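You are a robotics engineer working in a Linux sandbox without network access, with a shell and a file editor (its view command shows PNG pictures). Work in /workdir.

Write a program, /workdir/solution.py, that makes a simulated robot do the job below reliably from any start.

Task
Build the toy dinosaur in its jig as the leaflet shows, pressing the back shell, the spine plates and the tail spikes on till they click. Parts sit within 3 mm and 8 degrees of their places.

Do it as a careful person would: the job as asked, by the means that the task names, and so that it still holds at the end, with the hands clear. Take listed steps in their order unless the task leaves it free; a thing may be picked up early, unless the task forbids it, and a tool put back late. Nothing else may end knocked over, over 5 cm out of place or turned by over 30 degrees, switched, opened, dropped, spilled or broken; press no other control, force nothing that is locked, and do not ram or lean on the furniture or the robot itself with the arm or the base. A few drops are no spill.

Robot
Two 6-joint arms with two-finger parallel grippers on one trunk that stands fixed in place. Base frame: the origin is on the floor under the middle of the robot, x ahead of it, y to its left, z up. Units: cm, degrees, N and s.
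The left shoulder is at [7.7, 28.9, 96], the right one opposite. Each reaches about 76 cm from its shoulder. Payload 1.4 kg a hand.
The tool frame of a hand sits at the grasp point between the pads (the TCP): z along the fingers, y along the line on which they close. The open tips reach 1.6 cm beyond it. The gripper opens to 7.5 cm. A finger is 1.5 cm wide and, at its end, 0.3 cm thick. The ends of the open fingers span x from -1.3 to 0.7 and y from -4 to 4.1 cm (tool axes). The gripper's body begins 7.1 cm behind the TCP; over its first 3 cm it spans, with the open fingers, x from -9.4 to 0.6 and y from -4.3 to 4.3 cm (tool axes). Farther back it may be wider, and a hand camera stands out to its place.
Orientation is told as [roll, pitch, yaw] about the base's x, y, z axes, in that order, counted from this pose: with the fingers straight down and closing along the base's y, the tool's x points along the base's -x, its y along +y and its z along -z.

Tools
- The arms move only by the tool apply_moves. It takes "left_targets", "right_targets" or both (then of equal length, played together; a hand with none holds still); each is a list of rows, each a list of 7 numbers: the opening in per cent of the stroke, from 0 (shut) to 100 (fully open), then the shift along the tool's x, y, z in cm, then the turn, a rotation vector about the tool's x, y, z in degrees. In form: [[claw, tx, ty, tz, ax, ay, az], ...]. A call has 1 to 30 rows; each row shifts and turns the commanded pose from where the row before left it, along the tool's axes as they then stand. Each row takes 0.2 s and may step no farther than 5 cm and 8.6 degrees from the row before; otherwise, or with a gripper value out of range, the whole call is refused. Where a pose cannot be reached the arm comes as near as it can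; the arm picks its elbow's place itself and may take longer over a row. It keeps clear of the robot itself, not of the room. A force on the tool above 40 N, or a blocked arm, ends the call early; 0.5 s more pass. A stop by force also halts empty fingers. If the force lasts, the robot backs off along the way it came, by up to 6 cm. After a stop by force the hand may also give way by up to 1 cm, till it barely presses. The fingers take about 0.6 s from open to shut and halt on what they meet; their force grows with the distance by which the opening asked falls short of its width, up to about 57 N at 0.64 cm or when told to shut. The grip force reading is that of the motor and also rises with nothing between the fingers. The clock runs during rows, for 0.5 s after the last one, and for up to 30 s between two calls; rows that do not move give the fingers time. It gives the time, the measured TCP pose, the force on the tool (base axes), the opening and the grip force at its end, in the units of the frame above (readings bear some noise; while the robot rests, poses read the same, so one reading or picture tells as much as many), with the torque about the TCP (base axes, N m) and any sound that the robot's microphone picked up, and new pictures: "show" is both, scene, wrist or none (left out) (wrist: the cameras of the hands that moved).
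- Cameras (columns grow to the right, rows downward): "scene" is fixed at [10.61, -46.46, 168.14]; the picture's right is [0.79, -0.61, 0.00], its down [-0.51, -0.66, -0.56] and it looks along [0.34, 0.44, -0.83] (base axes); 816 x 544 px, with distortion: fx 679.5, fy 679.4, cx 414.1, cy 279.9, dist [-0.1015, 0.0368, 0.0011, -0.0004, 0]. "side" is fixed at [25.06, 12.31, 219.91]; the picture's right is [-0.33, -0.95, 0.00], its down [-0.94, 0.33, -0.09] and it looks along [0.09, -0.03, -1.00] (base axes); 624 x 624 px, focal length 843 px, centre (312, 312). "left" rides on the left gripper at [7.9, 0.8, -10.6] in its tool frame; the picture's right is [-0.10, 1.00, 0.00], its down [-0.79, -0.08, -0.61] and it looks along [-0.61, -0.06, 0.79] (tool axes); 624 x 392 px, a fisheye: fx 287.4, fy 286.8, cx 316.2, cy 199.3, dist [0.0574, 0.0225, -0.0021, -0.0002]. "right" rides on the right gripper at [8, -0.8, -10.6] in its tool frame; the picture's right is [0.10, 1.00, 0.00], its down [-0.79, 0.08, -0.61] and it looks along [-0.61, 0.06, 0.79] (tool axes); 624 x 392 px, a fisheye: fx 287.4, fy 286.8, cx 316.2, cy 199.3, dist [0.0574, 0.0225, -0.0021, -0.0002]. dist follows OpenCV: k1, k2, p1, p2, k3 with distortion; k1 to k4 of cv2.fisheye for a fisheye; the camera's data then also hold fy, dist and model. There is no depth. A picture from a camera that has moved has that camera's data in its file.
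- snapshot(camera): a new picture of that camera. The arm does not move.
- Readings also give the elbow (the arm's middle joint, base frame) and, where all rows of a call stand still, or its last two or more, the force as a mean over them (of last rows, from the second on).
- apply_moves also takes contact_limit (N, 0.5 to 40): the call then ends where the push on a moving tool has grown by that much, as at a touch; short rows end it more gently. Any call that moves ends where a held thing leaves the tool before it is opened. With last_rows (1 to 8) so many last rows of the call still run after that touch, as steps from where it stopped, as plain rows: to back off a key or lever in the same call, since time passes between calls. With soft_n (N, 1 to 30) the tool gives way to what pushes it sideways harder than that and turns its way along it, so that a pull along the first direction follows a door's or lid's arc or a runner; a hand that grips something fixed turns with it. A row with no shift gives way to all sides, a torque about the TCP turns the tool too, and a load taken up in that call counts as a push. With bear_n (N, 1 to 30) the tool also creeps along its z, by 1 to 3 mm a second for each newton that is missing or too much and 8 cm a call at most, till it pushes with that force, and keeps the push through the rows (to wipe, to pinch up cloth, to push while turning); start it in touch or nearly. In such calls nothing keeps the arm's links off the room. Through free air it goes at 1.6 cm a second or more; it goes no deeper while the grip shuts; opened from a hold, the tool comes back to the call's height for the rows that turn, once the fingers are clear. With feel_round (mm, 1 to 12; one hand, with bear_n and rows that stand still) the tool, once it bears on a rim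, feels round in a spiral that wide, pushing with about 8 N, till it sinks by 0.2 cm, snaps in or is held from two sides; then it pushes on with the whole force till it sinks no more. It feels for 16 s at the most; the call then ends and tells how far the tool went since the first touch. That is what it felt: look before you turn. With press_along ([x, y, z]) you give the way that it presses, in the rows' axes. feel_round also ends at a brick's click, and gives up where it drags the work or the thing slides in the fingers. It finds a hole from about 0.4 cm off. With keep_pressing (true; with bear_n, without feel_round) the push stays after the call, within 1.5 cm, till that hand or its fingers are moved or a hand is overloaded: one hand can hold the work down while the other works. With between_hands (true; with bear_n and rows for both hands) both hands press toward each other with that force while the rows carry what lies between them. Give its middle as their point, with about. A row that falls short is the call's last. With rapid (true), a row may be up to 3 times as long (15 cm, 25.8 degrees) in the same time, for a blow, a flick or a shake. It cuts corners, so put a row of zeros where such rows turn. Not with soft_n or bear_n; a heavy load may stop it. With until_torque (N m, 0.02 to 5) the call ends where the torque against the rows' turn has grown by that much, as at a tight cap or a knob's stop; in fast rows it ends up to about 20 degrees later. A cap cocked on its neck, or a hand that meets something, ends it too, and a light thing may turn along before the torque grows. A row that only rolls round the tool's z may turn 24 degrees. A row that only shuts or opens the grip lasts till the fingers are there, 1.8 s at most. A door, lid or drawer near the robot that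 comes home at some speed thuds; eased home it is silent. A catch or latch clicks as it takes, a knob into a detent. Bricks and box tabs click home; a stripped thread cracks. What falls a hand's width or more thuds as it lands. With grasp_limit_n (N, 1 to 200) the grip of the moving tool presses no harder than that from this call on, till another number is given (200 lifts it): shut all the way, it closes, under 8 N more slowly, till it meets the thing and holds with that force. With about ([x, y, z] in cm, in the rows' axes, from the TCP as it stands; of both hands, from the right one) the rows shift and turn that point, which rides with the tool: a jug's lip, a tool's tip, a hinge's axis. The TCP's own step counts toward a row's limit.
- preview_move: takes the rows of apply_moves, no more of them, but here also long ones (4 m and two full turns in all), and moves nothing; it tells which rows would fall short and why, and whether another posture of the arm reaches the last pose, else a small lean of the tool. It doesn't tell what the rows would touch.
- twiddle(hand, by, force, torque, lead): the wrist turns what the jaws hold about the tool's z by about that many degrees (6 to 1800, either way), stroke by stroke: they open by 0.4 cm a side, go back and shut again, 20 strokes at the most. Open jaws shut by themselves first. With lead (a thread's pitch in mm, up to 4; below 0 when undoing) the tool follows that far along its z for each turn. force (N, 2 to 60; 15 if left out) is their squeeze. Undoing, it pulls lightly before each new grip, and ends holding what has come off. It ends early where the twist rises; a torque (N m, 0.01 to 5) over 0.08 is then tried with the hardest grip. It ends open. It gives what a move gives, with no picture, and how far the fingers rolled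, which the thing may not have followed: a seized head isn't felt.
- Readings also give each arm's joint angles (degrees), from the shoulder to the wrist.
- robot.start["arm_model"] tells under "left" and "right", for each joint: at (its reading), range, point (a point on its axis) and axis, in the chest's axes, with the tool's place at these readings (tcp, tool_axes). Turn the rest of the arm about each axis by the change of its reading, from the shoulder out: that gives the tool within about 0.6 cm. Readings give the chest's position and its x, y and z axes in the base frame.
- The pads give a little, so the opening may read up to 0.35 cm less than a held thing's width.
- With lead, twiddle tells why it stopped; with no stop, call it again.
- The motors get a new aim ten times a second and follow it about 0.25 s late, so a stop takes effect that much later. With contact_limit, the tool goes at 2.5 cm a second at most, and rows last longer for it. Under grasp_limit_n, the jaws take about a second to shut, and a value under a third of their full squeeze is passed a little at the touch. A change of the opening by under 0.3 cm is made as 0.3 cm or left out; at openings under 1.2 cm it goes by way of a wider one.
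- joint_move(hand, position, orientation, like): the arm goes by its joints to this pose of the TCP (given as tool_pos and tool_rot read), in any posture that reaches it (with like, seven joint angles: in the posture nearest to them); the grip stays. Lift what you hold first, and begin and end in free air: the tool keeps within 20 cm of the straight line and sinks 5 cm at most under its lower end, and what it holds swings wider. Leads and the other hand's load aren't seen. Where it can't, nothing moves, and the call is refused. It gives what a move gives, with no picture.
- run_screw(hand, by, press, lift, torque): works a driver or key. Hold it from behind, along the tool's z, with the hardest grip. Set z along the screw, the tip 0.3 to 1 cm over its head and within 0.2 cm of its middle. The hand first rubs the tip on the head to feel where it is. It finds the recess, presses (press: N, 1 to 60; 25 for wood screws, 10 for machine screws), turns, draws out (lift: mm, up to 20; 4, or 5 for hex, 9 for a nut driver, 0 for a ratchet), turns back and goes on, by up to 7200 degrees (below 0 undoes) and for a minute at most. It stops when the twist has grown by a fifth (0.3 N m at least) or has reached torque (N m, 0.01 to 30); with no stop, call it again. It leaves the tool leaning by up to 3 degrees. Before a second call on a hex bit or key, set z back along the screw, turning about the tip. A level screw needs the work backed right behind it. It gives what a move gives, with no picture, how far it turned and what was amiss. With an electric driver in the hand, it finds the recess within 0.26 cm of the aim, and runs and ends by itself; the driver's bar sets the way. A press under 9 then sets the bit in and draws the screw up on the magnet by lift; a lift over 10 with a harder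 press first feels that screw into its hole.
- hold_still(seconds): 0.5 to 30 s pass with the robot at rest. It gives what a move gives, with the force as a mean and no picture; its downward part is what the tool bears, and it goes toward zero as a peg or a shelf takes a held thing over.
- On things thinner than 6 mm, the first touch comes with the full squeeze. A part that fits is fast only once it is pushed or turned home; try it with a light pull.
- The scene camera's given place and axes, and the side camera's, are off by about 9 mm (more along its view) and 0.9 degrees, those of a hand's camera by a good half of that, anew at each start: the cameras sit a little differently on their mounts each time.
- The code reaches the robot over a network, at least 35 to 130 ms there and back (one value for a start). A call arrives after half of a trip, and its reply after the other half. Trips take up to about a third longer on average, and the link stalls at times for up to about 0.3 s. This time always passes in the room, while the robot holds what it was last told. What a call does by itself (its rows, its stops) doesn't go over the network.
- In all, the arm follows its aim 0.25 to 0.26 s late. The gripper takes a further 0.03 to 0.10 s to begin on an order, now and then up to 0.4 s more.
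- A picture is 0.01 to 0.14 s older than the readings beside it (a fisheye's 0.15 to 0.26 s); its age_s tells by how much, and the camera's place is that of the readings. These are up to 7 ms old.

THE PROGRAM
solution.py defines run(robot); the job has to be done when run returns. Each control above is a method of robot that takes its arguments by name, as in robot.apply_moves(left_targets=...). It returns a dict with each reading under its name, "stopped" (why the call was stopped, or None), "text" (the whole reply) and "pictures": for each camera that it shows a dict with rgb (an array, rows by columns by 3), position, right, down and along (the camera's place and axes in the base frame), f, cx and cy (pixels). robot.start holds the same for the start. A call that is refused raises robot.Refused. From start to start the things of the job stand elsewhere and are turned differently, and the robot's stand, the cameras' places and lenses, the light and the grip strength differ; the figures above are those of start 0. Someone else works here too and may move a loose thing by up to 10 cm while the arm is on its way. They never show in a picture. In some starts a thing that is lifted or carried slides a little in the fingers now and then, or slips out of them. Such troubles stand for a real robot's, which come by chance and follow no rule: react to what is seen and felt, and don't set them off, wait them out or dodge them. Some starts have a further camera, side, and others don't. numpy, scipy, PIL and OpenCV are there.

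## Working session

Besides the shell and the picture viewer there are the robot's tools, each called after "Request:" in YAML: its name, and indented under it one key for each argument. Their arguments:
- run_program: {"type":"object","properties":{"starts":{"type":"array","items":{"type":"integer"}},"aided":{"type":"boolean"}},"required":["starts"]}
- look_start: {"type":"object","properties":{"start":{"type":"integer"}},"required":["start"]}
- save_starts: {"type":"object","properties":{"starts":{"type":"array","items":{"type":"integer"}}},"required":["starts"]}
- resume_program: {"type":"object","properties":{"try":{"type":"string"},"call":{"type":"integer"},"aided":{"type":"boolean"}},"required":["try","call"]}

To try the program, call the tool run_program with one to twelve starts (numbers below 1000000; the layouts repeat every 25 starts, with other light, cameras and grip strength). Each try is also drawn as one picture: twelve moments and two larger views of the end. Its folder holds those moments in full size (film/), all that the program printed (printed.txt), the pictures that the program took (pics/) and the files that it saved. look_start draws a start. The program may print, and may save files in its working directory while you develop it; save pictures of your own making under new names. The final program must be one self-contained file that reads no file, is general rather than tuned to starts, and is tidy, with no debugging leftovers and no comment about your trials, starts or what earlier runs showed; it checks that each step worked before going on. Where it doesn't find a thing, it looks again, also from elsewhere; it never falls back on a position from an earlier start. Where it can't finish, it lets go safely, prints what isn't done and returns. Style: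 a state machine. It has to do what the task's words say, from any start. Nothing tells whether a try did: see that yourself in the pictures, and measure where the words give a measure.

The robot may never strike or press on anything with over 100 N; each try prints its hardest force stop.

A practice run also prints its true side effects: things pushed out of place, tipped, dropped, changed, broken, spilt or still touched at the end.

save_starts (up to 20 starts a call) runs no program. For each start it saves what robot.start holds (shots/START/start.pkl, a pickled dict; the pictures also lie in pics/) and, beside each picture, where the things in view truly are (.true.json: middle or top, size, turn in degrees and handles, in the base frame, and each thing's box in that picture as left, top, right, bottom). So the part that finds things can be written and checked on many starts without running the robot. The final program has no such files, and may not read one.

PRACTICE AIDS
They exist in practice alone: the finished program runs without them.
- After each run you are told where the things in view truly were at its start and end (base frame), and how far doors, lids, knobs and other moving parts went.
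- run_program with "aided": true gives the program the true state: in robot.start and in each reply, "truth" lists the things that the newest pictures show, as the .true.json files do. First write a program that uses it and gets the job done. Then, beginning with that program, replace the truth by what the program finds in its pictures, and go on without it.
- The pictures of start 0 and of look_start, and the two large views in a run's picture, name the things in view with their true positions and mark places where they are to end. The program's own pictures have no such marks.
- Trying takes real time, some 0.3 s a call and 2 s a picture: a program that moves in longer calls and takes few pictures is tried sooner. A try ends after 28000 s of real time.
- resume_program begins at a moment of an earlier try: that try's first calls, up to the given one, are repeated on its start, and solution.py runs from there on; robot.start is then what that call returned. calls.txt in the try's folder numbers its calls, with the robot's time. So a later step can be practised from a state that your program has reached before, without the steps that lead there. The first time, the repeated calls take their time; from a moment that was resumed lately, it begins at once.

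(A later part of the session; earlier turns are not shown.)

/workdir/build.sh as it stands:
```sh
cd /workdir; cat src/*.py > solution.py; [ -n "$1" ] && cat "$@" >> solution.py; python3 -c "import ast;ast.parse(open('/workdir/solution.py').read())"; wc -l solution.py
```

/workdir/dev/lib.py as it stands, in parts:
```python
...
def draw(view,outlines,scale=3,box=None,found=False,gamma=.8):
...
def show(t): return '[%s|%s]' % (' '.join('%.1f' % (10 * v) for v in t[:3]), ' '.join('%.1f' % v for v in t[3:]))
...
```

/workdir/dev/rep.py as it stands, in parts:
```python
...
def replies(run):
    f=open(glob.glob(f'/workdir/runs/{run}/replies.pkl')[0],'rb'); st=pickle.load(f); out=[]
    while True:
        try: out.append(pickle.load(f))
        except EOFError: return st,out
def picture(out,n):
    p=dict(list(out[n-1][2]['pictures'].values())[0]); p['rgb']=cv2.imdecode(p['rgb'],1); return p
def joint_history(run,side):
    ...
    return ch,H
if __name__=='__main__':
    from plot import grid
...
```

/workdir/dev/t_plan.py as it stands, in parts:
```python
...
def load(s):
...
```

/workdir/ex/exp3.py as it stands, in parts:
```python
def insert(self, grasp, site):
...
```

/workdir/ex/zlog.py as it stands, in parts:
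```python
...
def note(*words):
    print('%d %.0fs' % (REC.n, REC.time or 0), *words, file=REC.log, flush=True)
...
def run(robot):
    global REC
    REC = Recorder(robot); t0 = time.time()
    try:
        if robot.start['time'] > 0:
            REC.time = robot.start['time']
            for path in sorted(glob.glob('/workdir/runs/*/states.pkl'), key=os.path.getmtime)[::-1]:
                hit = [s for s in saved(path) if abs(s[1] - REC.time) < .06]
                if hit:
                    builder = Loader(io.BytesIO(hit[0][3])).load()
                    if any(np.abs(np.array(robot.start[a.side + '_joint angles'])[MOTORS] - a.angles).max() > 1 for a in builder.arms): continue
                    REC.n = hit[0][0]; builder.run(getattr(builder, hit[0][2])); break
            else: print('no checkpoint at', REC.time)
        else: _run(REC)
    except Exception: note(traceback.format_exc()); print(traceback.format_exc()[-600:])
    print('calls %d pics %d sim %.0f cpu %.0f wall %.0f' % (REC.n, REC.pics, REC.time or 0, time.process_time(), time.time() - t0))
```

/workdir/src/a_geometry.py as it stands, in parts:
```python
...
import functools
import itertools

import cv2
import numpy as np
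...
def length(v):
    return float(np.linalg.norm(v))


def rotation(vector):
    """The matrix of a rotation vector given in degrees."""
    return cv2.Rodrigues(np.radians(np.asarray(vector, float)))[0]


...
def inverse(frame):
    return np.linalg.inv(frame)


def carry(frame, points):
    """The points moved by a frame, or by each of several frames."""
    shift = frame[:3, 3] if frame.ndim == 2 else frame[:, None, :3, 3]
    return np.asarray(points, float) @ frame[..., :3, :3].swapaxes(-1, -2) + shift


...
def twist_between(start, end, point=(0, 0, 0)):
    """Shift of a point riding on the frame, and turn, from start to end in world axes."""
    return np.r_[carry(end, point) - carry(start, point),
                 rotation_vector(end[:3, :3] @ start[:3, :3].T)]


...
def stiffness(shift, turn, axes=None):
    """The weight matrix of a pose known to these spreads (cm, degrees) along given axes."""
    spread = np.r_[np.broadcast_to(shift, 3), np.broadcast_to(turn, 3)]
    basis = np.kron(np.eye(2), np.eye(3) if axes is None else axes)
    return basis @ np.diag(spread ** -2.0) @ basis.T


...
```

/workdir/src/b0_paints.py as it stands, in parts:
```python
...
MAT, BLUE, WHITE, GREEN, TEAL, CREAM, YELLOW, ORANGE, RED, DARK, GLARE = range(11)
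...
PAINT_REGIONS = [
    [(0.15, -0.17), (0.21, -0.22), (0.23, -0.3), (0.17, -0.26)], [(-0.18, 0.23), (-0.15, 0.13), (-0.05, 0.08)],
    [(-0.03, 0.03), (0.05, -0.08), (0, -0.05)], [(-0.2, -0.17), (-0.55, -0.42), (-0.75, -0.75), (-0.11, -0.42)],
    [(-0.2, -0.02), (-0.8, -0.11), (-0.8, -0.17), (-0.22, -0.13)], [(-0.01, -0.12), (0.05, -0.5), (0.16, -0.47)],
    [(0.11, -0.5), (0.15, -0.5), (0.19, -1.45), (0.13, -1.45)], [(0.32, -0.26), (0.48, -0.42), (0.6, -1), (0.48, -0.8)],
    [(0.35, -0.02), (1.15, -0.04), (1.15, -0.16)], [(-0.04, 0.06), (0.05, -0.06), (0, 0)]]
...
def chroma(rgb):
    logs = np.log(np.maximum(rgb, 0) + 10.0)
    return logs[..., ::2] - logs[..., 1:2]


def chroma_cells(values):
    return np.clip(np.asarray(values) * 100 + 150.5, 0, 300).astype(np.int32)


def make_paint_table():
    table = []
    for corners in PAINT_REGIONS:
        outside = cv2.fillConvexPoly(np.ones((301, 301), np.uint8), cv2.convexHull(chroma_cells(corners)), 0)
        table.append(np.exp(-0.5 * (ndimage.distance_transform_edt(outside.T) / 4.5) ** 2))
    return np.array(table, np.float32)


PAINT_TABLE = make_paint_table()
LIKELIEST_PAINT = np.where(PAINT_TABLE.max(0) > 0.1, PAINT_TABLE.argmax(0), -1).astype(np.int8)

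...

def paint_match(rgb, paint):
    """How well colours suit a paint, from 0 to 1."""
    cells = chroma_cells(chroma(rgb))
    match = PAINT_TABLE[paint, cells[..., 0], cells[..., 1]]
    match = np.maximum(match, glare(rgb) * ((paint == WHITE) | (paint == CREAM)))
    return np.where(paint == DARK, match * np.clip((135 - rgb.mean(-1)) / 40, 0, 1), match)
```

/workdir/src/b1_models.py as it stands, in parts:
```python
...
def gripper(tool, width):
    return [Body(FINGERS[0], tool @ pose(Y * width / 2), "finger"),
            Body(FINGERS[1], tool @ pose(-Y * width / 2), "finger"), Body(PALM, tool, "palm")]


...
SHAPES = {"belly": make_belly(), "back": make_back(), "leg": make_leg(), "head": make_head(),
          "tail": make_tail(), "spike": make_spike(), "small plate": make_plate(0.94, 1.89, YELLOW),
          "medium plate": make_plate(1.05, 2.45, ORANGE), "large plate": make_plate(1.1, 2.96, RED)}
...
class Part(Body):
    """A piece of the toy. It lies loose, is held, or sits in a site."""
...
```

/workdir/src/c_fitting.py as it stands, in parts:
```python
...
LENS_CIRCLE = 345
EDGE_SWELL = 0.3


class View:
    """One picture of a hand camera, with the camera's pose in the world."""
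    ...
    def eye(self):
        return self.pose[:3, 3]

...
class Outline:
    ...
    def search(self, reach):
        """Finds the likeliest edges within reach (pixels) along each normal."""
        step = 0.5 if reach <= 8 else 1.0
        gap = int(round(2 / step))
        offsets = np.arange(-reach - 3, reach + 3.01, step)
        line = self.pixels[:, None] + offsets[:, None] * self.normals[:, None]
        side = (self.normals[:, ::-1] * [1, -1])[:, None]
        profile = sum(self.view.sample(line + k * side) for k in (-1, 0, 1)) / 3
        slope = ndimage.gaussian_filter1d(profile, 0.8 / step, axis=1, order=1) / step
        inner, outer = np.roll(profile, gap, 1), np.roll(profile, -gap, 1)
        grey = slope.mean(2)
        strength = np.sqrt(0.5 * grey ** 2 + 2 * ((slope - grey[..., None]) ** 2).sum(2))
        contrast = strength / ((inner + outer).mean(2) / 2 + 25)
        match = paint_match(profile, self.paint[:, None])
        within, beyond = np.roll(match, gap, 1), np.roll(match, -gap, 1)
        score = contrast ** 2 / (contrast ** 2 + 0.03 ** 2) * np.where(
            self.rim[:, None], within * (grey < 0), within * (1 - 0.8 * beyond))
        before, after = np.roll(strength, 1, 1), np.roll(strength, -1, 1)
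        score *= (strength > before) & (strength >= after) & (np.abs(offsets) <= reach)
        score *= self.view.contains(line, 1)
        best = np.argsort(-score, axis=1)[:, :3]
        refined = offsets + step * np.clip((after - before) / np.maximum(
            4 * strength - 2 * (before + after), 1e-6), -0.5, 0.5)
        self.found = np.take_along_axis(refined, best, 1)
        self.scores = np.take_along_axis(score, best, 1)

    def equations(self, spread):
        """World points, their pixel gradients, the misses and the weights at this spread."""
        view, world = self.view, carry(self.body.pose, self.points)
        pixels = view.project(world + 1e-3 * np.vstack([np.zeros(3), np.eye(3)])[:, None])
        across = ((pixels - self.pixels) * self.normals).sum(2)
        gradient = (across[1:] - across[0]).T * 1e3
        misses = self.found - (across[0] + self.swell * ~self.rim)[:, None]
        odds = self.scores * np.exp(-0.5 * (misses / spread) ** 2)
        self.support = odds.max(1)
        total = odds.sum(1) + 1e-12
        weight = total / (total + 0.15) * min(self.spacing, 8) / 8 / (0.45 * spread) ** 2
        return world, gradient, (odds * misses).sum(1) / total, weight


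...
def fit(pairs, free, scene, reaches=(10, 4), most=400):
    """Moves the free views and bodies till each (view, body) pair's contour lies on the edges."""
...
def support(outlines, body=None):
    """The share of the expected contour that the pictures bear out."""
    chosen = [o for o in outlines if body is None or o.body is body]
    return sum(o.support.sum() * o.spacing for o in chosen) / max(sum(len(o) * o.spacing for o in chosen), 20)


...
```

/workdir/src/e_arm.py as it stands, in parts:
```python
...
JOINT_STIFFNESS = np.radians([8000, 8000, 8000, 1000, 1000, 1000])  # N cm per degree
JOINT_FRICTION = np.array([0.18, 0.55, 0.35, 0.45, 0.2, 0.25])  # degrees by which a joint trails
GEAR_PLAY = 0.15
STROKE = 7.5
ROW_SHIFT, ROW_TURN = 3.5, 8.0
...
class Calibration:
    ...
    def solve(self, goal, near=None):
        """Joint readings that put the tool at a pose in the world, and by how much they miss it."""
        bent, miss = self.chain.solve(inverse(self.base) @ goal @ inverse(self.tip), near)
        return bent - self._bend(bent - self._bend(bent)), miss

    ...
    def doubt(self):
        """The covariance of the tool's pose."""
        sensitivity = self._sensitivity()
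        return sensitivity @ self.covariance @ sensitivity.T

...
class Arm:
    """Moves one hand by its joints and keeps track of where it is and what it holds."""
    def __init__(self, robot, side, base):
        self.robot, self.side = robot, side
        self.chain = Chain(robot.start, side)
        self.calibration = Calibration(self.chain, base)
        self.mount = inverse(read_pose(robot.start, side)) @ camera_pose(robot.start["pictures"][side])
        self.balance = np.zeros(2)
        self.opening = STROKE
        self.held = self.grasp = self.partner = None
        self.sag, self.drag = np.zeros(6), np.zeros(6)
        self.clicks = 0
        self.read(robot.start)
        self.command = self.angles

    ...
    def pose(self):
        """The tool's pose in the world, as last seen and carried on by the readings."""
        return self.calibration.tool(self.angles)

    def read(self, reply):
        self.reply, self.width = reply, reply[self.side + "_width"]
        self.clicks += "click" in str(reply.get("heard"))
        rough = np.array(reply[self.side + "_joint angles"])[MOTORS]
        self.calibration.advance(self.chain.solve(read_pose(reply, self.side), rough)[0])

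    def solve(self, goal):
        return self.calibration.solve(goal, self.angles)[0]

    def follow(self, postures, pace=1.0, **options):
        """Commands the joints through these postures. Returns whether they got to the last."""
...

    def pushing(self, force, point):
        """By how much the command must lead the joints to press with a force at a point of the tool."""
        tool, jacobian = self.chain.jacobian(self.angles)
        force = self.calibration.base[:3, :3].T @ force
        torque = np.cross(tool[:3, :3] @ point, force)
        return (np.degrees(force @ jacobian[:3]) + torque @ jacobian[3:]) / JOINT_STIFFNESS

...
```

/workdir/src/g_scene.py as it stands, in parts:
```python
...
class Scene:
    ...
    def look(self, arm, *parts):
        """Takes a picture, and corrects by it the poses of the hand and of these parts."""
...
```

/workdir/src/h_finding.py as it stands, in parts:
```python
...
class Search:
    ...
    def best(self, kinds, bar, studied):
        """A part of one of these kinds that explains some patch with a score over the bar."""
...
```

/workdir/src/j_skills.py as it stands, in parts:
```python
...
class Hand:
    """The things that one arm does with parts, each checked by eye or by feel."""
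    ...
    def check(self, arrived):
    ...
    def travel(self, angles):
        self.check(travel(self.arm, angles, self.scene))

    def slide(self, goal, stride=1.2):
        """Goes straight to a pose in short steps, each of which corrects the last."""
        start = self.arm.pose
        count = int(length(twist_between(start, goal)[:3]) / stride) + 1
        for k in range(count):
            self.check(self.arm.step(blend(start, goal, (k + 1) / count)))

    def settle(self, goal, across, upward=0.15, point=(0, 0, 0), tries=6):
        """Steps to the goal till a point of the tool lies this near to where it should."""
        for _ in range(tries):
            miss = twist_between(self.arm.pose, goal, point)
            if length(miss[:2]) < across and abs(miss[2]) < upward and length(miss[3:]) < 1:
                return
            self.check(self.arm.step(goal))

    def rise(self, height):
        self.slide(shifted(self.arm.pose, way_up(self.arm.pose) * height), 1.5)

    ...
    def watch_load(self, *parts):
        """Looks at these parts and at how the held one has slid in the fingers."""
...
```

View /workdir/v/a.png

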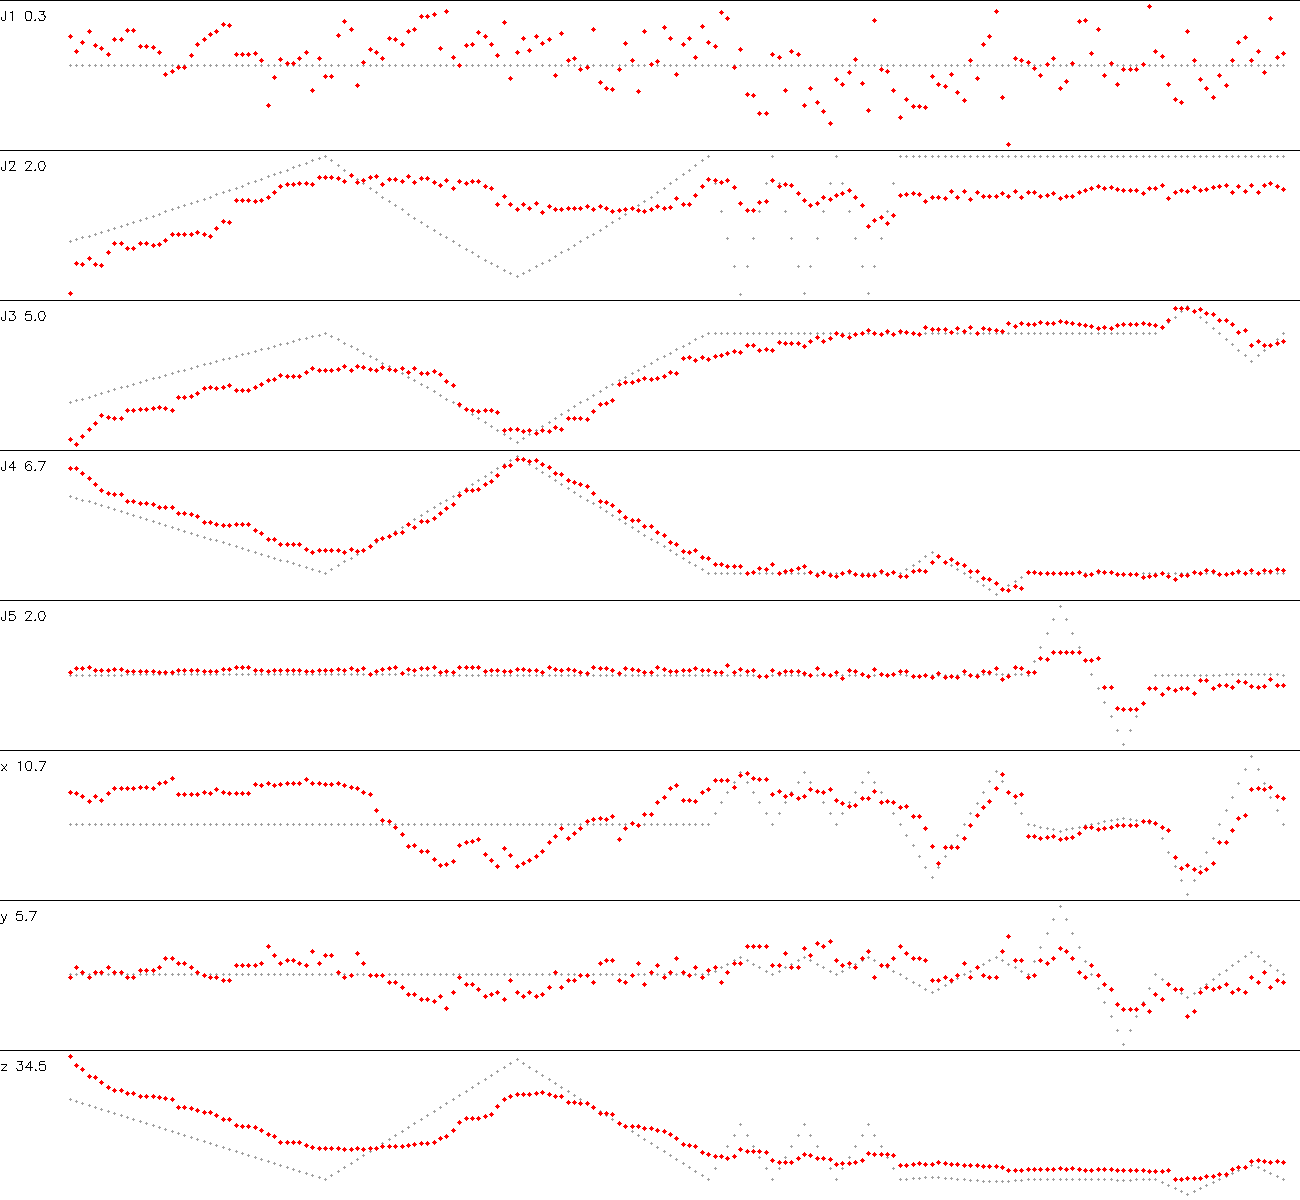

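```bash
cd /workdir
sed -n 383,398p runs/016_start26/log.txt | cut -c1-260; python3 -c "
import sys; sys.path.insert(0,'dev')
from rep import *
st,out=replies('016_start26')
for i in range(1272,1284):
    r=out[i][2]; print(i+1,r.get('heard'),r['left_tool_pos'],r['left_tool_rot'],r['left_wrist_force'],r['left_ft_torque'],r['left_width'])
"
```

```text
1260 1146s  look#1260 0.80 [-0.3 0.5 -0.4|0.1 0.0 0.0] | belly 0.31 [0.0 0.0 0.0|0.0 0.0 0.0]
1260 1146s   held 0.27 [-0.9 -0.1 0.7|-1.9 -0.9 0.4] w 5.29
1273 1156s   descent -13,2,9 8,-8,9 4,-7,8 6,-9,5 6,-7,5 -4,-3,2 -2,-2,2 -2,-2,2 [-0.2 -0.2 1.6|-0.3 0.0 0.0]
1275 1158s   press 6 [-0.4 0.4 -1.0|0.2 0.2 -0.0] [0.6, -1.5, 6.7] None
1276 1159s   press 10 [-0.7 0.8 -1.8|0.2 0.2 0.0] [0.0, -1.2, 10.8] None
1277 1160s   press 14 [-0.9 1.2 -2.2|0.4 0.4 0.1] [-1.9, 0.0, 14.8] None
1278 1161s   press 18 [-1.0 1.6 -3.1|0.5 0.4 0.0] [-0.4, -0.1, 17.0] None
1279 1162s   press 22 [-1.6 2.1 -3.9|0.6 0.5 0.1] [-0.4, -0.1, 21.3] None
1280 1163s   ! apply_moves None snap 
1280 1163s   press 26 [-4.1 3.2 -6.0|0.9 1.1 0.1] [-1.1, -0.6, 24.5] snap
1281 1164s   press 30 [-5.4 4.0 -10.0|1.2 1.6 0.1] [-0.2, -0.7, 27.5] None
1282 1165s   ! apply_moves None pop 
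1283 1166s   seated [0.5 -1.4 1.9|-0.5 0.4 0.1]
1290 1172s  look#1290 0.65 [-0.7 -0.4 -0.3|0.1 0.1 -0.0] | back 0.45 [0.1 -2.6 0.8|-1.3 0.5 0.4]
1290 1172s STATE choose cpu 62
1290 1172s PLAN back shell left cost 0.2 from [0.1 0.  7.5] to back shell [0.1 0.3 5.9] grasp [0.  0.  0.7] [[1.0, 0.0, 0.0], [0.0, 0.0, -1.0]]
1273 None [41.26, 10.44, 80.33] [-0.9, -23.6, -88.8] [-0.9, 0.2, 4.5] [0.14, 0.15, 0.04] 5.29
1274 None [41.26, 10.41, 80.37] [-0.8, -23.6, -88.8] [-1.5, 0.4, 1.0] [0.09, 0.05, 0.0] 5.29
1275 None [41.24, 10.48, 80.27] [-1.0, -23.4, -88.7] [0.6, -1.5, 6.7] [0.22, 0.15, -0.02] 5.29
1276 None [41.2, 10.5, 80.19] [-1.0, -23.3, -88.7] [0.0, -1.2, 10.8] [0.23, 0.17, -0.08] 5.29
1277 None [41.18, 10.52, 80.15] [-1.2, -23.1, -88.6] [-1.9, 0.0, 14.8] [0.22, 0.12, -0.05] 5.29
1278 None [41.18, 10.59, 80.06] [-1.2, -23.0, -88.6] [-0.4, -0.1, 17.0] [0.16, 0.12, -0.07] 5.29
1279 None [41.1, 10.6, 79.98] [-1.3, -22.9, -88.5] [-0.4, -0.1, 21.3] [0.05, 0.06, -0.07] 5.29
1280 snap [40.84, 10.64, 79.78] [-2.0, -22.6, -88.3] [-1.1, -0.6, 24.5] [-0.18, 0.05, -0.09] 5.29
1281 None [40.72, 10.71, 79.38] [-2.5, -22.3, -88.1] [-0.2, -0.7, 27.5] [0.12, 0.16, -0.09] 5.29
1282 pop [41.33, 10.36, 80.35] [-1.3, -23.8, -88.5] [-2.0, -0.7, 1.9] [0.09, 0.09, 0.03] 5.29
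1283 None [41.34, 10.35, 80.36] [-1.3, -23.8, -88.5] [-3.8, 0.7, 1.4] [0.02, 0.0, -0.02] 5.29
1284 None [41.31, 10.31, 80.38] [-1.3, -23.8, -88.5] [0.5, 0.4, 0.7] [0.0, 0.0, 0.01] 6.3
```

```bash
cd /workdir/dev && cat > an13.py <<'E'
from rep import *
for run in sys.argv[1:]:
  for side in ('left','right'):
    ch,H=joint_history(run,side)
    if len(H)<20: continue
    C=np.array([h[2] for h in H]); Q=np.array([h[3] for h in H]); E=C-Q; D=np.diff(Q,axis=0,prepend=Q[:1]); F=np.array([h[4][side+'_wrist_force'][2] for h in H])
    out=[]
    for j in range(6):
        s=[]
        for lo,hi in ((.15,.6),(.6,3)):
            k=(np.abs(D[:,j])>lo)&(np.abs(D[:,j])<hi)&(F<3)
            base=ndimage.median_filter(E[:,j],101,mode='reflect'); e=E[:,j]-base
            p,m=e[k&(D[:,j]>0)],e[k&(D[:,j]<0)]
            s.append('%.2f(%.2f)'%((p.mean()-m.mean())/2,np.r_[p-p.mean(),m-m.mean()].std()) if min(len(p),len(m))>2 else '-')
        out.append('/'.join(s))
    print(run,side,len(H),*out)
    if len(H)>500: print((ndimage.uniform_filter1d(E,100,axis=0)[50::150]).round(1))
E
python3 an13.py 016_start26 015_start26 020_start26 018_start26 011_start11 010_start11 009_start11 2>&1 | cut -c1-200; ls ../runs | head -20 | tr '\n' ' '
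```

```text
016_start26 left 1216 0.14(0.20)/- 0.79(0.46)/0.75(0.39) 0.38(0.38)/0.39(0.48) 0.32(0.51)/0.44(0.48) 0.19(0.53)/0.27(0.41) 0.15(0.21)/0.31(0.19)
[[ 0.   0.2 -0.2 -0.   0.1  0. ]
 [-0.  -0.1 -0.1  0.   0.1 -0. ]
 [-0.  -0.   0.2 -0.2  0.1  0. ]
 [ 0.   1.8  1.1  2.   2.   0.4]
 [ 0.1  0.9  0.5  0.7  1.5 -0. ]
 [-0.1  0.1  0.1 -0.2 -0.  -0. ]
 [-0.1  0.7  0.2 -0.1 -0.2 -0.2]
 [-0.   1.2  0.8  1.4  1.4  0.3]]
016_start26 right 85 0.22(0.18)/- 0.78(0.27)/0.82(0.20) 0.37(0.45)/0.30(0.53) 0.22(0.35)/0.23(0.47) 0.38(0.17)/- -/0.32(0.13)
015_start26 left 28 -/- -/- -/- -/- -/- -/-
015_start26 right 26 -/- -/- -/- -/- -/- -/-
020_start26 left 193 -/- 0.44(0.40)/- 0.15(0.36)/- 0.26(0.27)/- -/- -/-
018_start26 left 199 -0.14(0.24)/-0.48(0.23) -0.09(0.48)/-0.59(0.87) -0.27(0.61)/-0.57(0.86) -0.15(0.40)/-0.53(0.59) -0.15(0.16)/- -0.17(0.24)/-0.29(0.22)
Traceback (most recent call last):
  File "/workdir/dev/an13.py", line 4, in <module>
    ch,H=joint_history(run,side)
         ~~~~~~~~~~~~~^^^^^^^^^^
  File "/workdir/dev/rep.py", line 10, in joint_history
    st,out=replies(run); ch=Chain(st,side); cmd=None; H=[]
           ~~~~~~~^^^^^
  File "/workdir/dev/rep.py", line 3, in replies
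    f=open(glob.glob(f'/workdir/runs/{run}/replies.pkl')[0],'rb'); st=pickle.load(f); out=[]
           ~~~~~~~~~~~~~~~~~~~~~~~~~~~~~~~~~~~~~~~~~~~~~^^^
IndexError: list index out of range
003_start0 004_start20 005_start20 006_start11 006_start7 007_start11 008_start11 009_start11 010_start11 010_start7 011_start11 012_start11 013_start25 013_start33 013_start37 013_start38 013_start45 013_start46 013_start47 014_start26 
```

```bash
cd /workdir/dev && sed -n 181,192p ../runs/016_start26/log.txt | cut -c1-200; python3 rep.py 016_start26 486 495 499 508 2>&1 | tail -1; grep -n "look#" ../runs/016_start26/log.txt | sed -n '/#48[3-9]\|#49\|#50\|#51[0-5]/p' | cut -c1-30
```

```text
485 519s  look#485 0.78 [0.7 0.9 0.7|0.2 -0.2 -0.0] | back 0.75 [-1.2 0.3 0.7|0.2 -0.4 0.4]
493 526s  look#493 0.55 [1.1 -0.6 0.7|-0.1 -0.2 -0.0] | back 0.45 [0.2 -0.4 0.4|0.2 -0.1 -0.0]
495 527s   at grasp [-0.2 0.6 -0.1|-0.2 0.0 0.1]
496 528s   width 5.29 of 5.35 force 52.1
497 529s  look#497 0.55 [-0.3 0.2 0.1|-0.0 0.1 0.0] | back 0.45 [-1.0 0.7 0.4|0.7 1.0 0.0]
497 529s   grasp [-0.1 0.2 -1.0|-1.1 -0.1 0.5] glimpse 0.45 [0.0 0.0 -0.0|-0.0 0.0 -0.0]
503 535s  look#503 0.92 [-0.4 -0.0 -0.3|-0.0 0.1 0.0]
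503 535s   held 0.51 [-0.1 -0.3 0.3|0.5 0.2 -0.0] w 5.29
503 535s STATE deliver cpu 37
505 541s  look#505 0.86 [0.5 0.1 0.3|0.0 -0.1 0.2] | belly 0.83 [0.8 0.1 -0.2|-0.6 -0.8 0.2]
505 541s   held 0.33 [-0.3 -0.4 0.5|0.5 0.2 0.1] w 5.29
511 546s  look#511 0.76 [-0.3 -0.2 0.4|-0.0 -0.1 -0.0] | belly 0.50 [0.3 1.0 0.0|0.5 0.2 0.3]
IndexError: list index out of range
14:50 66s  look#50 0.75 [-1.4 
181:485 519s  look#485 0.78 [0
182:493 526s  look#493 0.55 [1
185:497 529s  look#497 0.55 [-
187:503 535s  look#503 0.92 [-
190:505 541s  look#505 0.86 [0
192:511 546s  look#511 0.76 [-
```

```bash
cd /workdir/dev && python3 rep.py 016_start26 485 497 505 511
```

```text
(no output)
```

View /workdir/v/a.png

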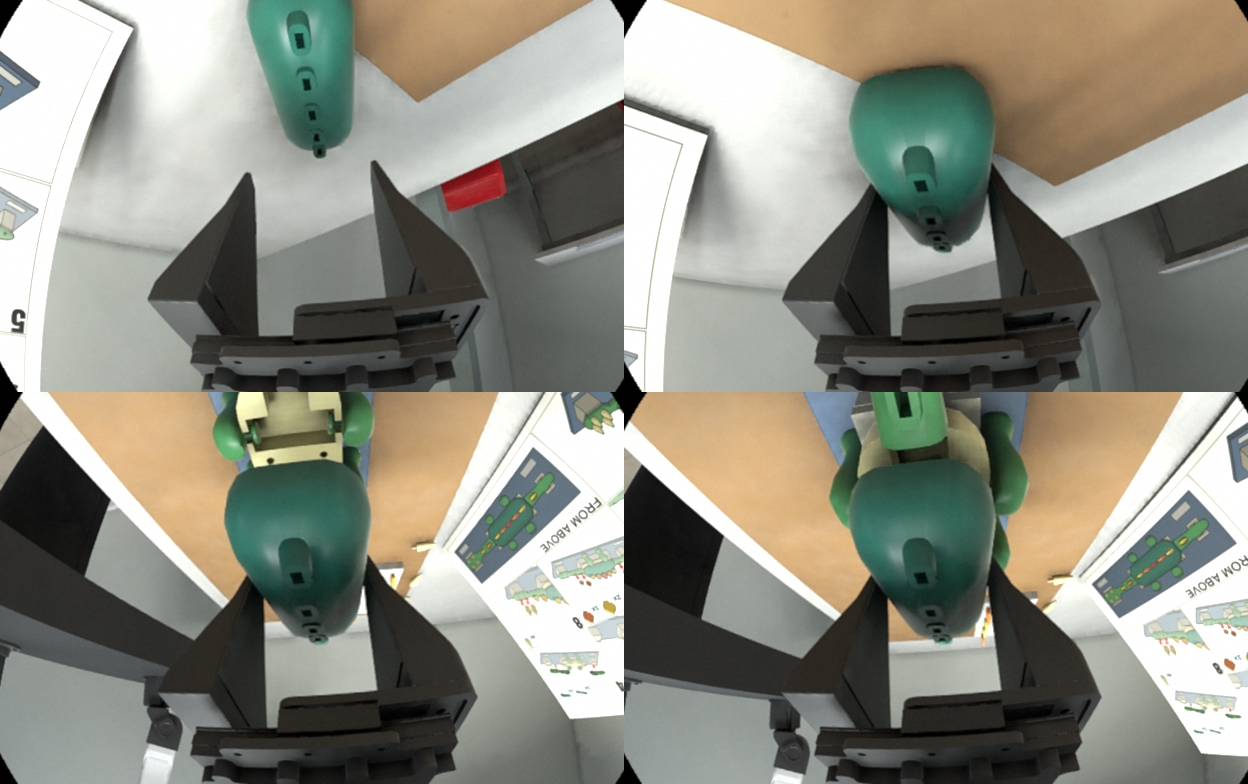

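```bash
cd /workdir/dev && cat >> rep.py <<'E'
import io
def state(run,n):
    class L(pickle.Unpickler):
        def persistent_load(s,p): return None if p[0]=='robot' else globals()[p[1]] if p[0]=='class' else SHAPES[p[1]] if p[0]=='shape' else p[1]
    f=open(f'/workdir/runs/{run}/states.pkl','rb'); best=None
    while True:
        try: s=pickle.load(f)
        except EOFError: break
        if s[0]<=n: best=s
    return L(io.BytesIO(best[3])).load()
def view_at(b,out,n):
    r=out[n-1][2]; side=list(r['pictures'])[0]; arm=[a for a in b.arms if a.side==side][0]; arm.read(r)
    v=View(picture(out,n),arm.pose@arm.mount,arm.balance); v.pivot=inverse(arm.mount)[:3,3]; v.riders=gripper(inverse(arm.mount),arm.width); v.prior=(v.pose,np.linalg.inv(arm.calibration.doubt()))
    return arm,v
E
python3 - <<'E'
import re
s=open('/workdir/dev/rep.py').read()
i=s.index("if __name__"); j=s.index("import io")
open('/workdir/dev/rep.py','w').write(s[:i]+s[j:]+s[i:j])
E
cat > dbg2.py <<'E'
from rep import *
st,out=replies('016_start26'); b=state('016_start26',503); ims=[]
for n in (503,505):
    arm,v=view_at(b,out,n); p=Part('back',arm.pose@arm.grasp); p.prior=(p.pose,stiffness(.3,3))
    o=fit([(v,p)],[p],[],(12,6,3,3)); print(support(o),show(twist_between(arm.pose@arm.grasp,p.pose,p.pivot)),np.sqrt(np.diag(p.covariance)))
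    ims.append(draw(v,o,3.6,(200,50,400,270)))
cv2.imwrite('/workdir/v/a.png',np.hstack(ims))
E
python3 dbg2.py
```

```text
0.5086471287685835 [0.3 -0.0 -0.2|-0.5 -0.2 -0.2] [0.014 0.012 0.016 0.102 0.125 0.075]
0.33750571757932607 [-0.4 -0.4 -0.3|0.3 0.4 -0.3] [0.007 0.017 0.013 0.091 0.143 0.089]
```

View /workdir/v/a.png

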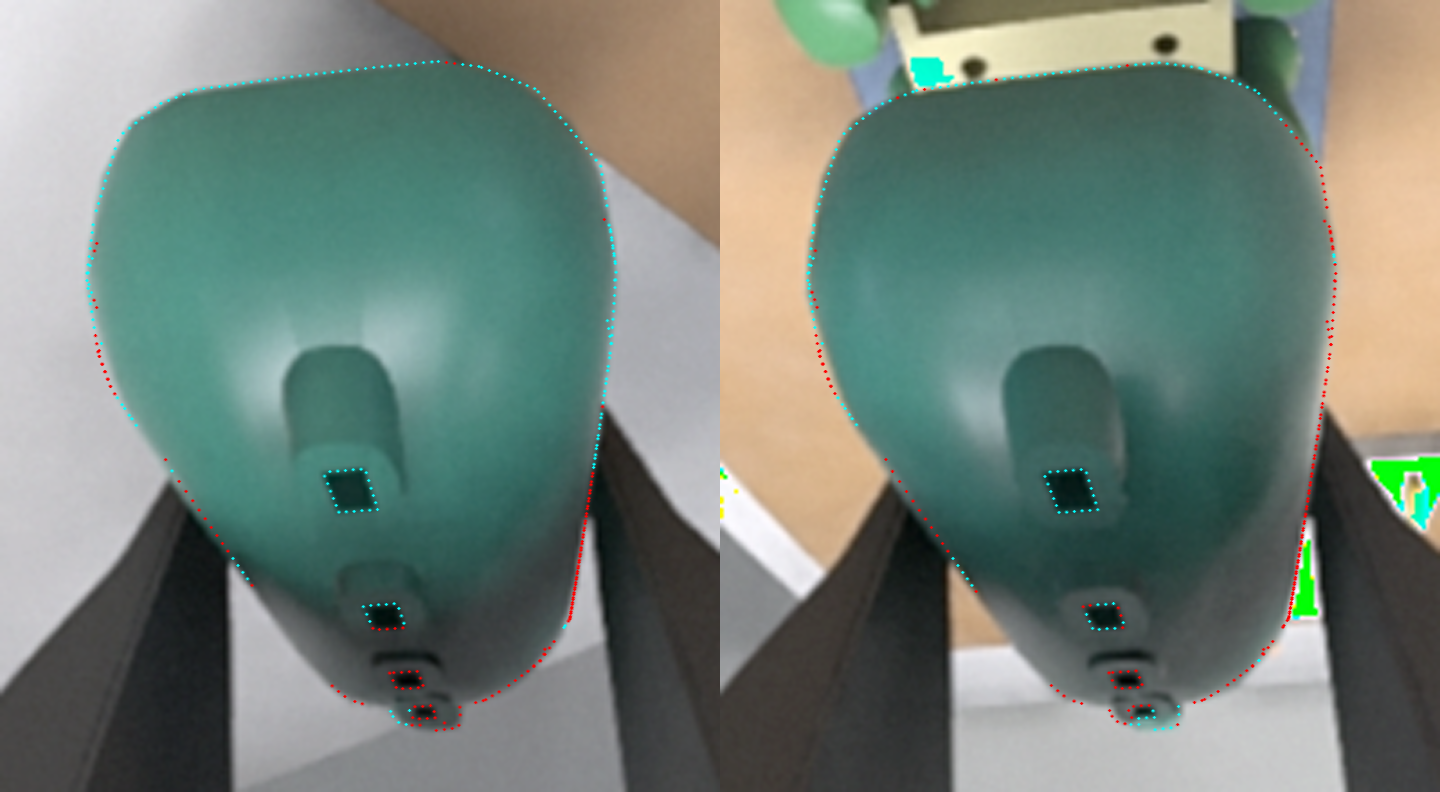

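```bash
cd /workdir && python3 - <<'E'
import re
def sub(path,a,b,n=1):
    s=open(path).read(); assert a in s,(path,a); open(path,'w').write(s.replace(a,b,n))
sub('src/b0_paints.py','''def make_paint_table():
    table = []
    for corners in PAINT_REGIONS:
''','''def make_paint_table(regions):
    table = []
    for corners in regions:
''')
sub('src/b0_paints.py','PAINT_TABLE = make_paint_table()\n','''PAINT_TABLE = make_paint_table(PAINT_REGIONS)
SHEEN_TABLE = make_paint_table([corners + [(0.03, 0)] * (paint in (GREEN, TEAL)) for paint, corners in enumerate(PAINT_REGIONS)])
''')
sub('src/b0_paints.py','''def paint_match(rgb, paint):
    """How well colours suit a paint, from 0 to 1."""
    cells = chroma_cells(chroma(rgb))
    match = PAINT_TABLE[paint, cells[..., 0], cells[..., 1]]
''','''def paint_match(rgb, paint, sheen=0.0):
    """How well colours suit a paint, from 0 to 1. Glossy paint turns grey where it is seen aslant."""
    cells = chroma_cells(chroma(rgb))
    match = PAINT_TABLE[paint, cells[..., 0], cells[..., 1]]
    if sheen:
        match = np.maximum(match, sheen * SHEEN_TABLE[paint, cells[..., 0], cells[..., 1]] * (rgb.mean(-1) < 150))
''')
sub('src/c_fitting.py','''        match = paint_match(profile, self.paint[:, None])
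        within, beyond = np.roll(match, gap, 1), np.roll(match, -gap, 1)
''','''        within, beyond = paint_match(inner, self.paint[:, None], 0.6), paint_match(outer, self.paint[:, None])
''')
sub('src/c_fitting.py','''        odds = self.scores * np.exp(-0.5 * (misses / spread) ** 2)
''','''        spread = np.hypot(spread, MODEL_ERROR * np.linalg.norm(gradient, axis=1))
        odds = self.scores * np.exp(-0.5 * (misses / spread[:, None]) ** 2)
''')
sub('src/c_fitting.py','EDGE_SWELL = 0.3\n','EDGE_SWELL = 0.3\nMODEL_ERROR = 0.02\n')
sub('src/e_arm.py','[0.18, 0.55, 0.35, 0.45, 0.2, 0.25]','[0.18, 0.78, 0.5, 0.35, 0.3, 0.25]')
sub('src/e_arm.py','''        self.clicks += "click" in str(reply.get("heard"))
''','''        self.sounds += re.findall("snap|pop", str(reply.get("heard")))
''')
sub('src/e_arm.py','        self.clicks = 0\n','        self.sounds = []\n')
sub('src/a_geometry.py','import itertools\n','import itertools\nimport re\n')
sub('src/e_arm.py','''    def pushing(self, force, point):''','''    def creep(self, twist, fix, point):
        """Moves the command on by a small twist of a point of the tool, and by a fix that is left to the wrist.

        Shoulder and elbow stick and slip whenever they reverse, so they are kept going one way.
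        """
        tool, jacobian = self.chain.jacobian(self.angles)
        jacobian[:3] += np.radians(np.cross(jacobian[3:].T, tool[:3, :3] @ point)).T
        jacobian = np.kron(np.eye(2), self.calibration.base[:3, :3]) @ jacobian
        weighted = jacobian.T * FIX_WEIGHTS ** 2
        step = np.linalg.solve(jacobian, twist) + np.linalg.solve(weighted @ jacobian + np.diag(RELUCTANCE ** 2), weighted @ fix)
        drag, self.drag = self.drag, np.clip(self.drag + step / 0.3, -1, 1)
        return self.follow([self.command + step + (self.drag - drag) * JOINT_FRICTION])

    def pushing(self, force, point):''')
sub('src/e_arm.py','GEAR_PLAY = 0.15\n','''RELUCTANCE = np.array([0.3, 0.15, 0.2, 0.03, 0.03, 0.03])  # of each joint, to take part in a fine correction
FIX_WEIGHTS = np.array([1, 1, 0.5, 0, 0, 0.2])
GEAR_PLAY = 0.15
''')
E
cat > ex/exp5.py <<'E'

def lower(self, goal, point, across=0.06, give=0.6, trace=None):
    arm, lead = self.arm, 0.0
    for _ in range(40):
        miss = twist_between(arm.pose, goal, point)
        if trace: trace()
        if -miss[2] < 0.03 or lead > give: break
        drop = np.clip(-0.5 * miss[2], 0.06, 0.5)
        if -miss[2] < 0.3 and length(miss[:2]) > across: drop = 0.03
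        self.check(arm.creep(np.r_[0, 0, -drop, 0, 0, 0], 0.6 * miss * [1, 1, 0, 0, 0, 1], point))
        lead = max(lead + drop - twist_between(arm.pose, goal, point)[2] + miss[2], 0)
    return lead

def insert(self, grasp, site):
    arm, part = self.arm, self.arm.held
    arm.sounds = []
    hosts = [site.host.part]; rng = np.random.default_rng(0)
    def above(height, offset=(0, 0, 0), tilt=0):
        return site.pose @ pose(key + Z * height + offset, rotation(tilt * np.cross(Z, way))) @ pose(-key) @ inverse(arm.grasp)
    def miss(): return twist_between(site.pose, arm.pose @ arm.grasp, key)
    def trace(): T.append('%.0f,%.0f,%.0f' % tuple(100 * site.pose[:3, :3].T @ miss()[:3]))
    for trial in range(9):
        tilt = (12, 0, 7)[trial % 3]; way = Y * (1, -1)[trial % 2]; key = 1.8 * way - .6 * Z
        self.travel(arm.calibration.solve(above(4.5))[0]); self.watch_load(*hosts)
        aim = -0.12 * way * (tilt > 0)
        self.slide(above(2.0, aim, tilt)); self.settle(above(1.8, aim, tilt), .2, .3, carry(arm.grasp, key)); self.watch_load()
        point = carry(arm.grasp, key); T = []
        lower(self, above(1.1, aim, tilt), point, 1, trace=trace); self.scene.look(arm); T.append('|')
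        lead = lower(self, above(0.56, aim, tilt), point, trace=trace); T.append('| lead %.1f' % lead)
        w = site.pose[:3, :3] @ way; side = np.cross(Z, w)
        for k in range(10):
            if miss()[2] < .4 or miss()[:3] @ w > .2: break
            m = miss(); drop = 0.08 if lead < .5 else 0.02
            self.check(arm.creep(np.r_[0, 0, -drop, 0, 0, 0], np.r_[0.08 * w - side * (m[:3] @ side) * .6, 0, 0, 0], point)); trace()
            lead += drop + miss()[2] - m[2]
        note('TRIAL', trial, tilt, way[1], *T, 'lead %.1f' % lead, show(miss()), arm.reply['left_wrist_force']); T = []
        if miss()[2] < .4:
            for k in range(4):
                m = miss(); turn = -m[3:] / (4 - k); drop = max(.45 - lead, 0)
                self.check(arm.creep(np.r_[0, 0, -drop, turn], np.r_[-m[:2] * .3, 0, 0, 0, 0], point)); trace(); lead += drop + miss()[2] - m[2]
            lower(self, above(0), point, 1, .5 - lead, trace=trace)
            note('   IN', *T, show(miss()), arm.reply['left_wrist_force'], arm.sounds)
        self.scene.look(arm)
        self.rise(1.2); self.rise(1.5)
    raise SystemError
Hand.insert = insert
_init = Arm.read
def read(self, reply):
    self.sounds = getattr(self, 'sounds', []); _init(self, reply)
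Arm.read = read
E
bash build.sh ex/zlog.py ex/exp5.py; sed -i 's/print(traceback.format_exc()\[-600:\])/print(traceback.format_exc()[-200:])/' ex/zlog.py
```

```text
2160 solution.py
```

Request:
resume_program:
  try: "016_start26"
  call: 503

```text
start 26: the program ran to its end; ended at 746 s after 251 calls; force stops 0; side effects: dino back is still touched; picture: runs/021_start26/film.png
truly, at the start (base frame, cm): belly shell middle [32.0, 42.9, 74.1], turned 83.0 degrees; dinosaur leg middle [25.4, 45.1, 75.6], turned -37.0 degrees; dinosaur leg middle [40.0, 49.5, 74.8], turned -57.0 degrees; dinosaur leg middle [28.0, 22.4, 75.6], turned 172.0 degrees; dinosaur leg middle [54.6, 19.5, 75.6], turned -122.0 degrees; dinosaur head middle [28.9, -22.4, 74.1], turned -100.0 degrees; dinosaur tail middle [24.0, 0.7, 74.1], turned -80.0 degrees; back shell middle [59.6, 40.3, 74.2], turned 48.0 degrees; small spine plate middle [46.0, -21.0, 74.6], turned -90.0 degrees; medium spine plate middle [46.0, -31.0, 74.9], turned -90.0 degrees; large spine plate middle [51.5, -21.0, 75.2], turned -90.0 degrees; medium spine plate middle [46.0, -16.0, 74.9], turned -90.0 degrees; small spine plate middle [51.5, -16.0, 74.6], turned -90.0 degrees; medium spine plate middle [51.5, -26.0, 74.9], turned -90.0 degrees; small spine plate middle [46.0, -26.0, 74.6], turned -90.0 degrees; small spine plate middle [51.5, -31.0, 74.6], turned -90.0 degrees
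truly, at the end (base frame, cm): belly shell middle [40.9, 9.5, 77.3], turned -91.0 degrees; dinosaur leg middle [44.3, 12.7, 76.7], turned -90.0 degrees; dinosaur leg middle [44.2, 6.3, 76.7], turned -90.0 degrees; dinosaur leg middle [37.7, 12.8, 76.7], turned 90.0 degrees; dinosaur leg middle [37.6, 6.4, 76.7], turned 89.0 degrees; dinosaur head middle [41.0, 19.9, 78.4], turned -90.0 degrees; dinosaur tail middle [40.9, -3.1, 78.4], turned -90.0 degrees; back shell middle [40.9, 9.5, 82.5], turned -91.0 degrees; small spine plate middle [46.0, -21.0, 74.6], turned -90.0 degrees; medium spine plate middle [46.0, -31.0, 74.9], turned -90.0 degrees; large spine plate middle [51.5, -21.0, 75.2], turned -90.0 degrees; medium spine plate middle [46.0, -16.0, 74.9], turned -90.0 degrees; small spine plate middle [51.5, -16.0, 74.6], turned -90.0 degrees; medium spine plate middle [51.5, -26.0, 74.9], turned -90.0 degrees; small spine plate middle [46.0, -26.0, 74.6], turned -90.0 degrees; small spine plate middle [51.5, -31.0, 74.6], turned -90.0 degrees
Traceback (most recent call last):
  File "solution.py", line 2106, in run
    REC.n = hit[0][0]; builder.run(getattr(builder, hit[0][2])); break
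                       ~~~~~~~~~~~^^^^^^^^^^^^^^^^^^^^^^^^^^^^^
  File "solution.py", line 1932, in run
    state = state()
  File "solution.py", line 2024, in deliver
    hand.insert(Grasp(inverse(move.arm.grasp), move.grasp.width, move.grasp.centre), move.site)
    ~~~~~~~~~~~^^^^^^^^^^^^^^^^^^^^^^^^^^^^^^^^^^^^^^^^^^^^^^^^^^^^^^^^^^^^^^^^^^^^^^^^^^^^^^^^
  File "solution.py", line 2155, in insert
    raise SystemError
SystemError

calls 754 pics 36 sim 746 cpu 9 wall 393
```

```bash
cd /workdir && grep 'TRIAL\|IN \|belly\|MISH\|!' runs/021_start26/log.txt | cut -c1-420 | head -40; grep held runs/021_start26/log.txt | cut -c1-80| tail -3
```

```text
505 540s  look#505 0.85 [0.1 0.1 0.2|0.0 -0.0 0.1] | belly 0.80 [0.2 0.3 -0.3|-0.2 0.2 -0.3]
527 558s TRIAL 0 12 1.0 4,-5,189 6,-1,116 1,-8,109 | 1,-10,113 -1,-14,87 2,-15,73 -1,-13,62 -2,-16,59 | lead 0.0 -1,-16,58 -4,-16,58 -3,-16,56 -5,-16,55 -6,-15,56 -7,-15,56 -7,-14,55 -6,-12,54 -7,-11,54 -8,-10,53 lead 0.6 [1.0 -0.9 5.3|-0.2 -12.4 -0.1] [-0.2, 0.4, 4.4]
532 563s  look#532 0.82 [-0.3 -0.2 0.1|0.0 0.0 -0.1] | belly 0.73 [-1.9 -0.1 -0.0|0.1 -0.2 0.2]
547 575s TRIAL 1 0 -1.0 -0,1,207 0,2,162 -0,1,136 -1,3,121 -1,-4,118 -2,-6,106 | -1,-5,109 -0,-2,79 2,3,75 4,3,55 | lead 0.0 4,2,55 -4,-10,50 -0,-14,38 lead 0.1 [1.4 -0.1 3.8|0.1 -0.3 0.0] [0.1, 0.3, 2.0]
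552 579s    IN -4,-18,33 -5,-18,33 -6,-18,31 -8,-19,31 -8,-19,31 -8,-20,29 [2.0 -0.8 2.9|-0.1 0.4 0.0] [-3.5, 1.3, 3.5] []
557 583s  look#557 0.80 [0.2 0.3 -0.3|0.1 -0.0 0.0] | belly 0.69 [1.1 -0.7 -0.1|0.5 -0.2 -0.3]
592 611s TRIAL 2 7 1.0 -4,-10,204 -1,-13,167 1,3,119 1,5,108 | 3,3,110 4,7,67 6,-4,67 -5,-28,70 -4,-27,68 -4,-27,69 -4,-25,66 -3,-23,67 -4,-22,66 -7,-17,65 -7,-18,66 -6,-16,65 -6,-16,65 -6,-16,65 -6,-13,65 -6,-11,64 -6,-12,64 -7,-14,65 -4,-12,64 -6,-13,66 -4,-13,64 | lead 0.6 -4,-12,65 -4,-10,64 -4,-7,63 -3,-7,64 -4,-6,63 -2,-2,61 13,21,52 lead 0.6 [-2.1 1.2 5.2|0.7 -6.9 -0.3] [0.2, 1.1, 0.9]
598 616s  look#598 0.83 [-0.3 -0.0 0.2|0.1 -0.0 -0.0] | belly 0.75 [-0.8 0.4 0.1|-0.5 0.1 0.4]
613 629s TRIAL 3 12 -1.0 -7,10,204 -19,-19,173 -1,24,126 2,29,116 -3,12,112 | -2,18,113 -3,14,87 -2,15,70 -2,14,65 -2,12,59 2,10,53 | lead 0.0 4,1,52 1,-11,37 lead 0.0 [1.1 0.1 3.7|0.1 11.6 0.2] [1.9, -0.4, 2.5]
617 632s    IN 1,-21,39 4,-14,33 7,-2,37 17,-1,40 17,-1,40 [0.1 1.7 4.0|0.3 -0.1 0.1] [1.1, -1.4, -1.2] []
623 638s  look#623 0.81 [0.0 0.1 -0.1|0.1 -0.0 -0.0] | belly 0.71 [-0.1 0.6 0.0|-0.1 -0.2 -0.1]
643 654s TRIAL 4 0 1.0 0,-3,196 4,7,161 2,2,134 1,4,124 -0,5,116 -1,4,116 -5,-2,104 | -6,-2,101 -2,6,82 -2,6,79 -0,5,70 -0,6,69 -4,2,66 -4,-1,58 | lead 0.0 -4,-0,57 4,6,47 3,2,39 lead 0.1 [-0.2 0.2 3.9|0.2 -0.4 -0.0] [1.0, -0.2, 1.6]
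648 657s    IN -7,1,28 -7,1,27 -9,-0,27 -11,-1,29 -11,-1,29 -18,-11,28 [1.1 -1.9 2.8|-0.0 0.1 -0.1] [-6.1, 2.7, 2.7] []
654 663s  look#654 0.80 [0.3 0.3 -0.2|0.1 -0.0 -0.0] | belly 0.68 [0.3 -1.8 -0.2|0.5 0.1 0.0]
672 677s TRIAL 5 7 -1.0 18,16,192 0,-10,157 8,10,127 9,25,113 | 7,27,116 6,25,100 8,28,67 -0,6,67 1,6,64 -1,5,63 -1,5,59 | lead 0.1 -1,5,58 -0,3,55 -5,-9,42 -3,-9,41 -3,-9,33 lead 0.3 [0.9 -0.3 3.2|-0.7 6.6 0.2] [-2.7, 0.0, 0.6]
676 680s    IN 0,-19,34 1,-13,39 -1,-10,41 3,-10,43 3,-10,43 [1.0 0.2 4.4|0.0 0.4 0.0] [4.3, -0.8, -0.5] []
682 686s  look#682 0.81 [-0.0 0.0 0.1|0.0 -0.0 -0.1] | belly 0.71 [0.4 0.0 0.0|-0.1 0.2 -0.2]
699 700s TRIAL 6 12 1.0 -2,-22,200 7,3,160 7,6,117 -3,-18,122 3,-12,108 | 4,-9,104 -2,-18,88 0,-18,73 3,-8,52 | lead 0.0 4,-5,43 0,-7,45 -6,-4,45 -5,-4,43 -6,-5,41 -7,-3,40 lead 0.4 [0.3 -0.7 4.0|0.1 -11.8 -0.2] [-0.3, 0.8, 3.8]
703 703s    IN -16,5,38 -15,-3,31 -13,-9,31 -13,-17,41 -13,-17,41 [1.7 -1.4 4.1|0.1 -0.3 -0.3] [-1.0, -0.6, 0.3] []
708 708s  look#708 0.82 [-0.2 -0.1 -0.2|-0.0 0.0 -0.1] | belly 0.74 [1.0 -1.3 0.1|-0.1 0.0 -0.5]
724 721s TRIAL 7 0 -1.0 11,15,180 -4,-16,159 3,-3,139 2,2,125 2,2,124 7,14,96 | 6,11,98 6,9,96 -4,3,96 -5,2,94 -5,0,93 | lead 0.7 -4,-5,95 8,-26,75 lead 0.6 [2.6 0.6 7.5|0.1 -0.7 0.1] [0.4, 0.7, 3.0]
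730 726s  look#730 0.80 [-0.2 -0.1 -0.5|0.0 0.1 -0.0] | belly 0.71 [0.4 0.4 -0.0|-0.2 -0.2 0.1]
746 739s TRIAL 8 7 1.0 -3,-26,187 -0,-14,131 4,-3,112 | 5,-5,114 5,-8,82 4,-4,64 5,-0,59 | lead 0.0 6,3,52 0,4,52 -4,14,43 -4,14,42 -7,16,41 -7,19,36 lead 0.2 [-1.9 -0.7 3.6|0.0 -6.5 -0.3] [-0.1, 1.2, 2.8]
750 742s    IN -12,19,31 -7,9,33 -11,2,33 -10,2,38 -10,2,38 [-0.2 -1.1 3.8|-0.1 0.1 0.1] [-5.3, 1.8, 1.7] []
712 711s   held 0.56 [-0.0 -0.3 0.3|0.7 0.2 0.3] w 5.29
730 726s   held 0.55 [-0.1 -0.3 0.2|0.6 0.1 0.2] w 5.29
734 730s   held 0.55 [-0.2 -0.2 0.3|0.1 0.0 0.6] w 5.29
```

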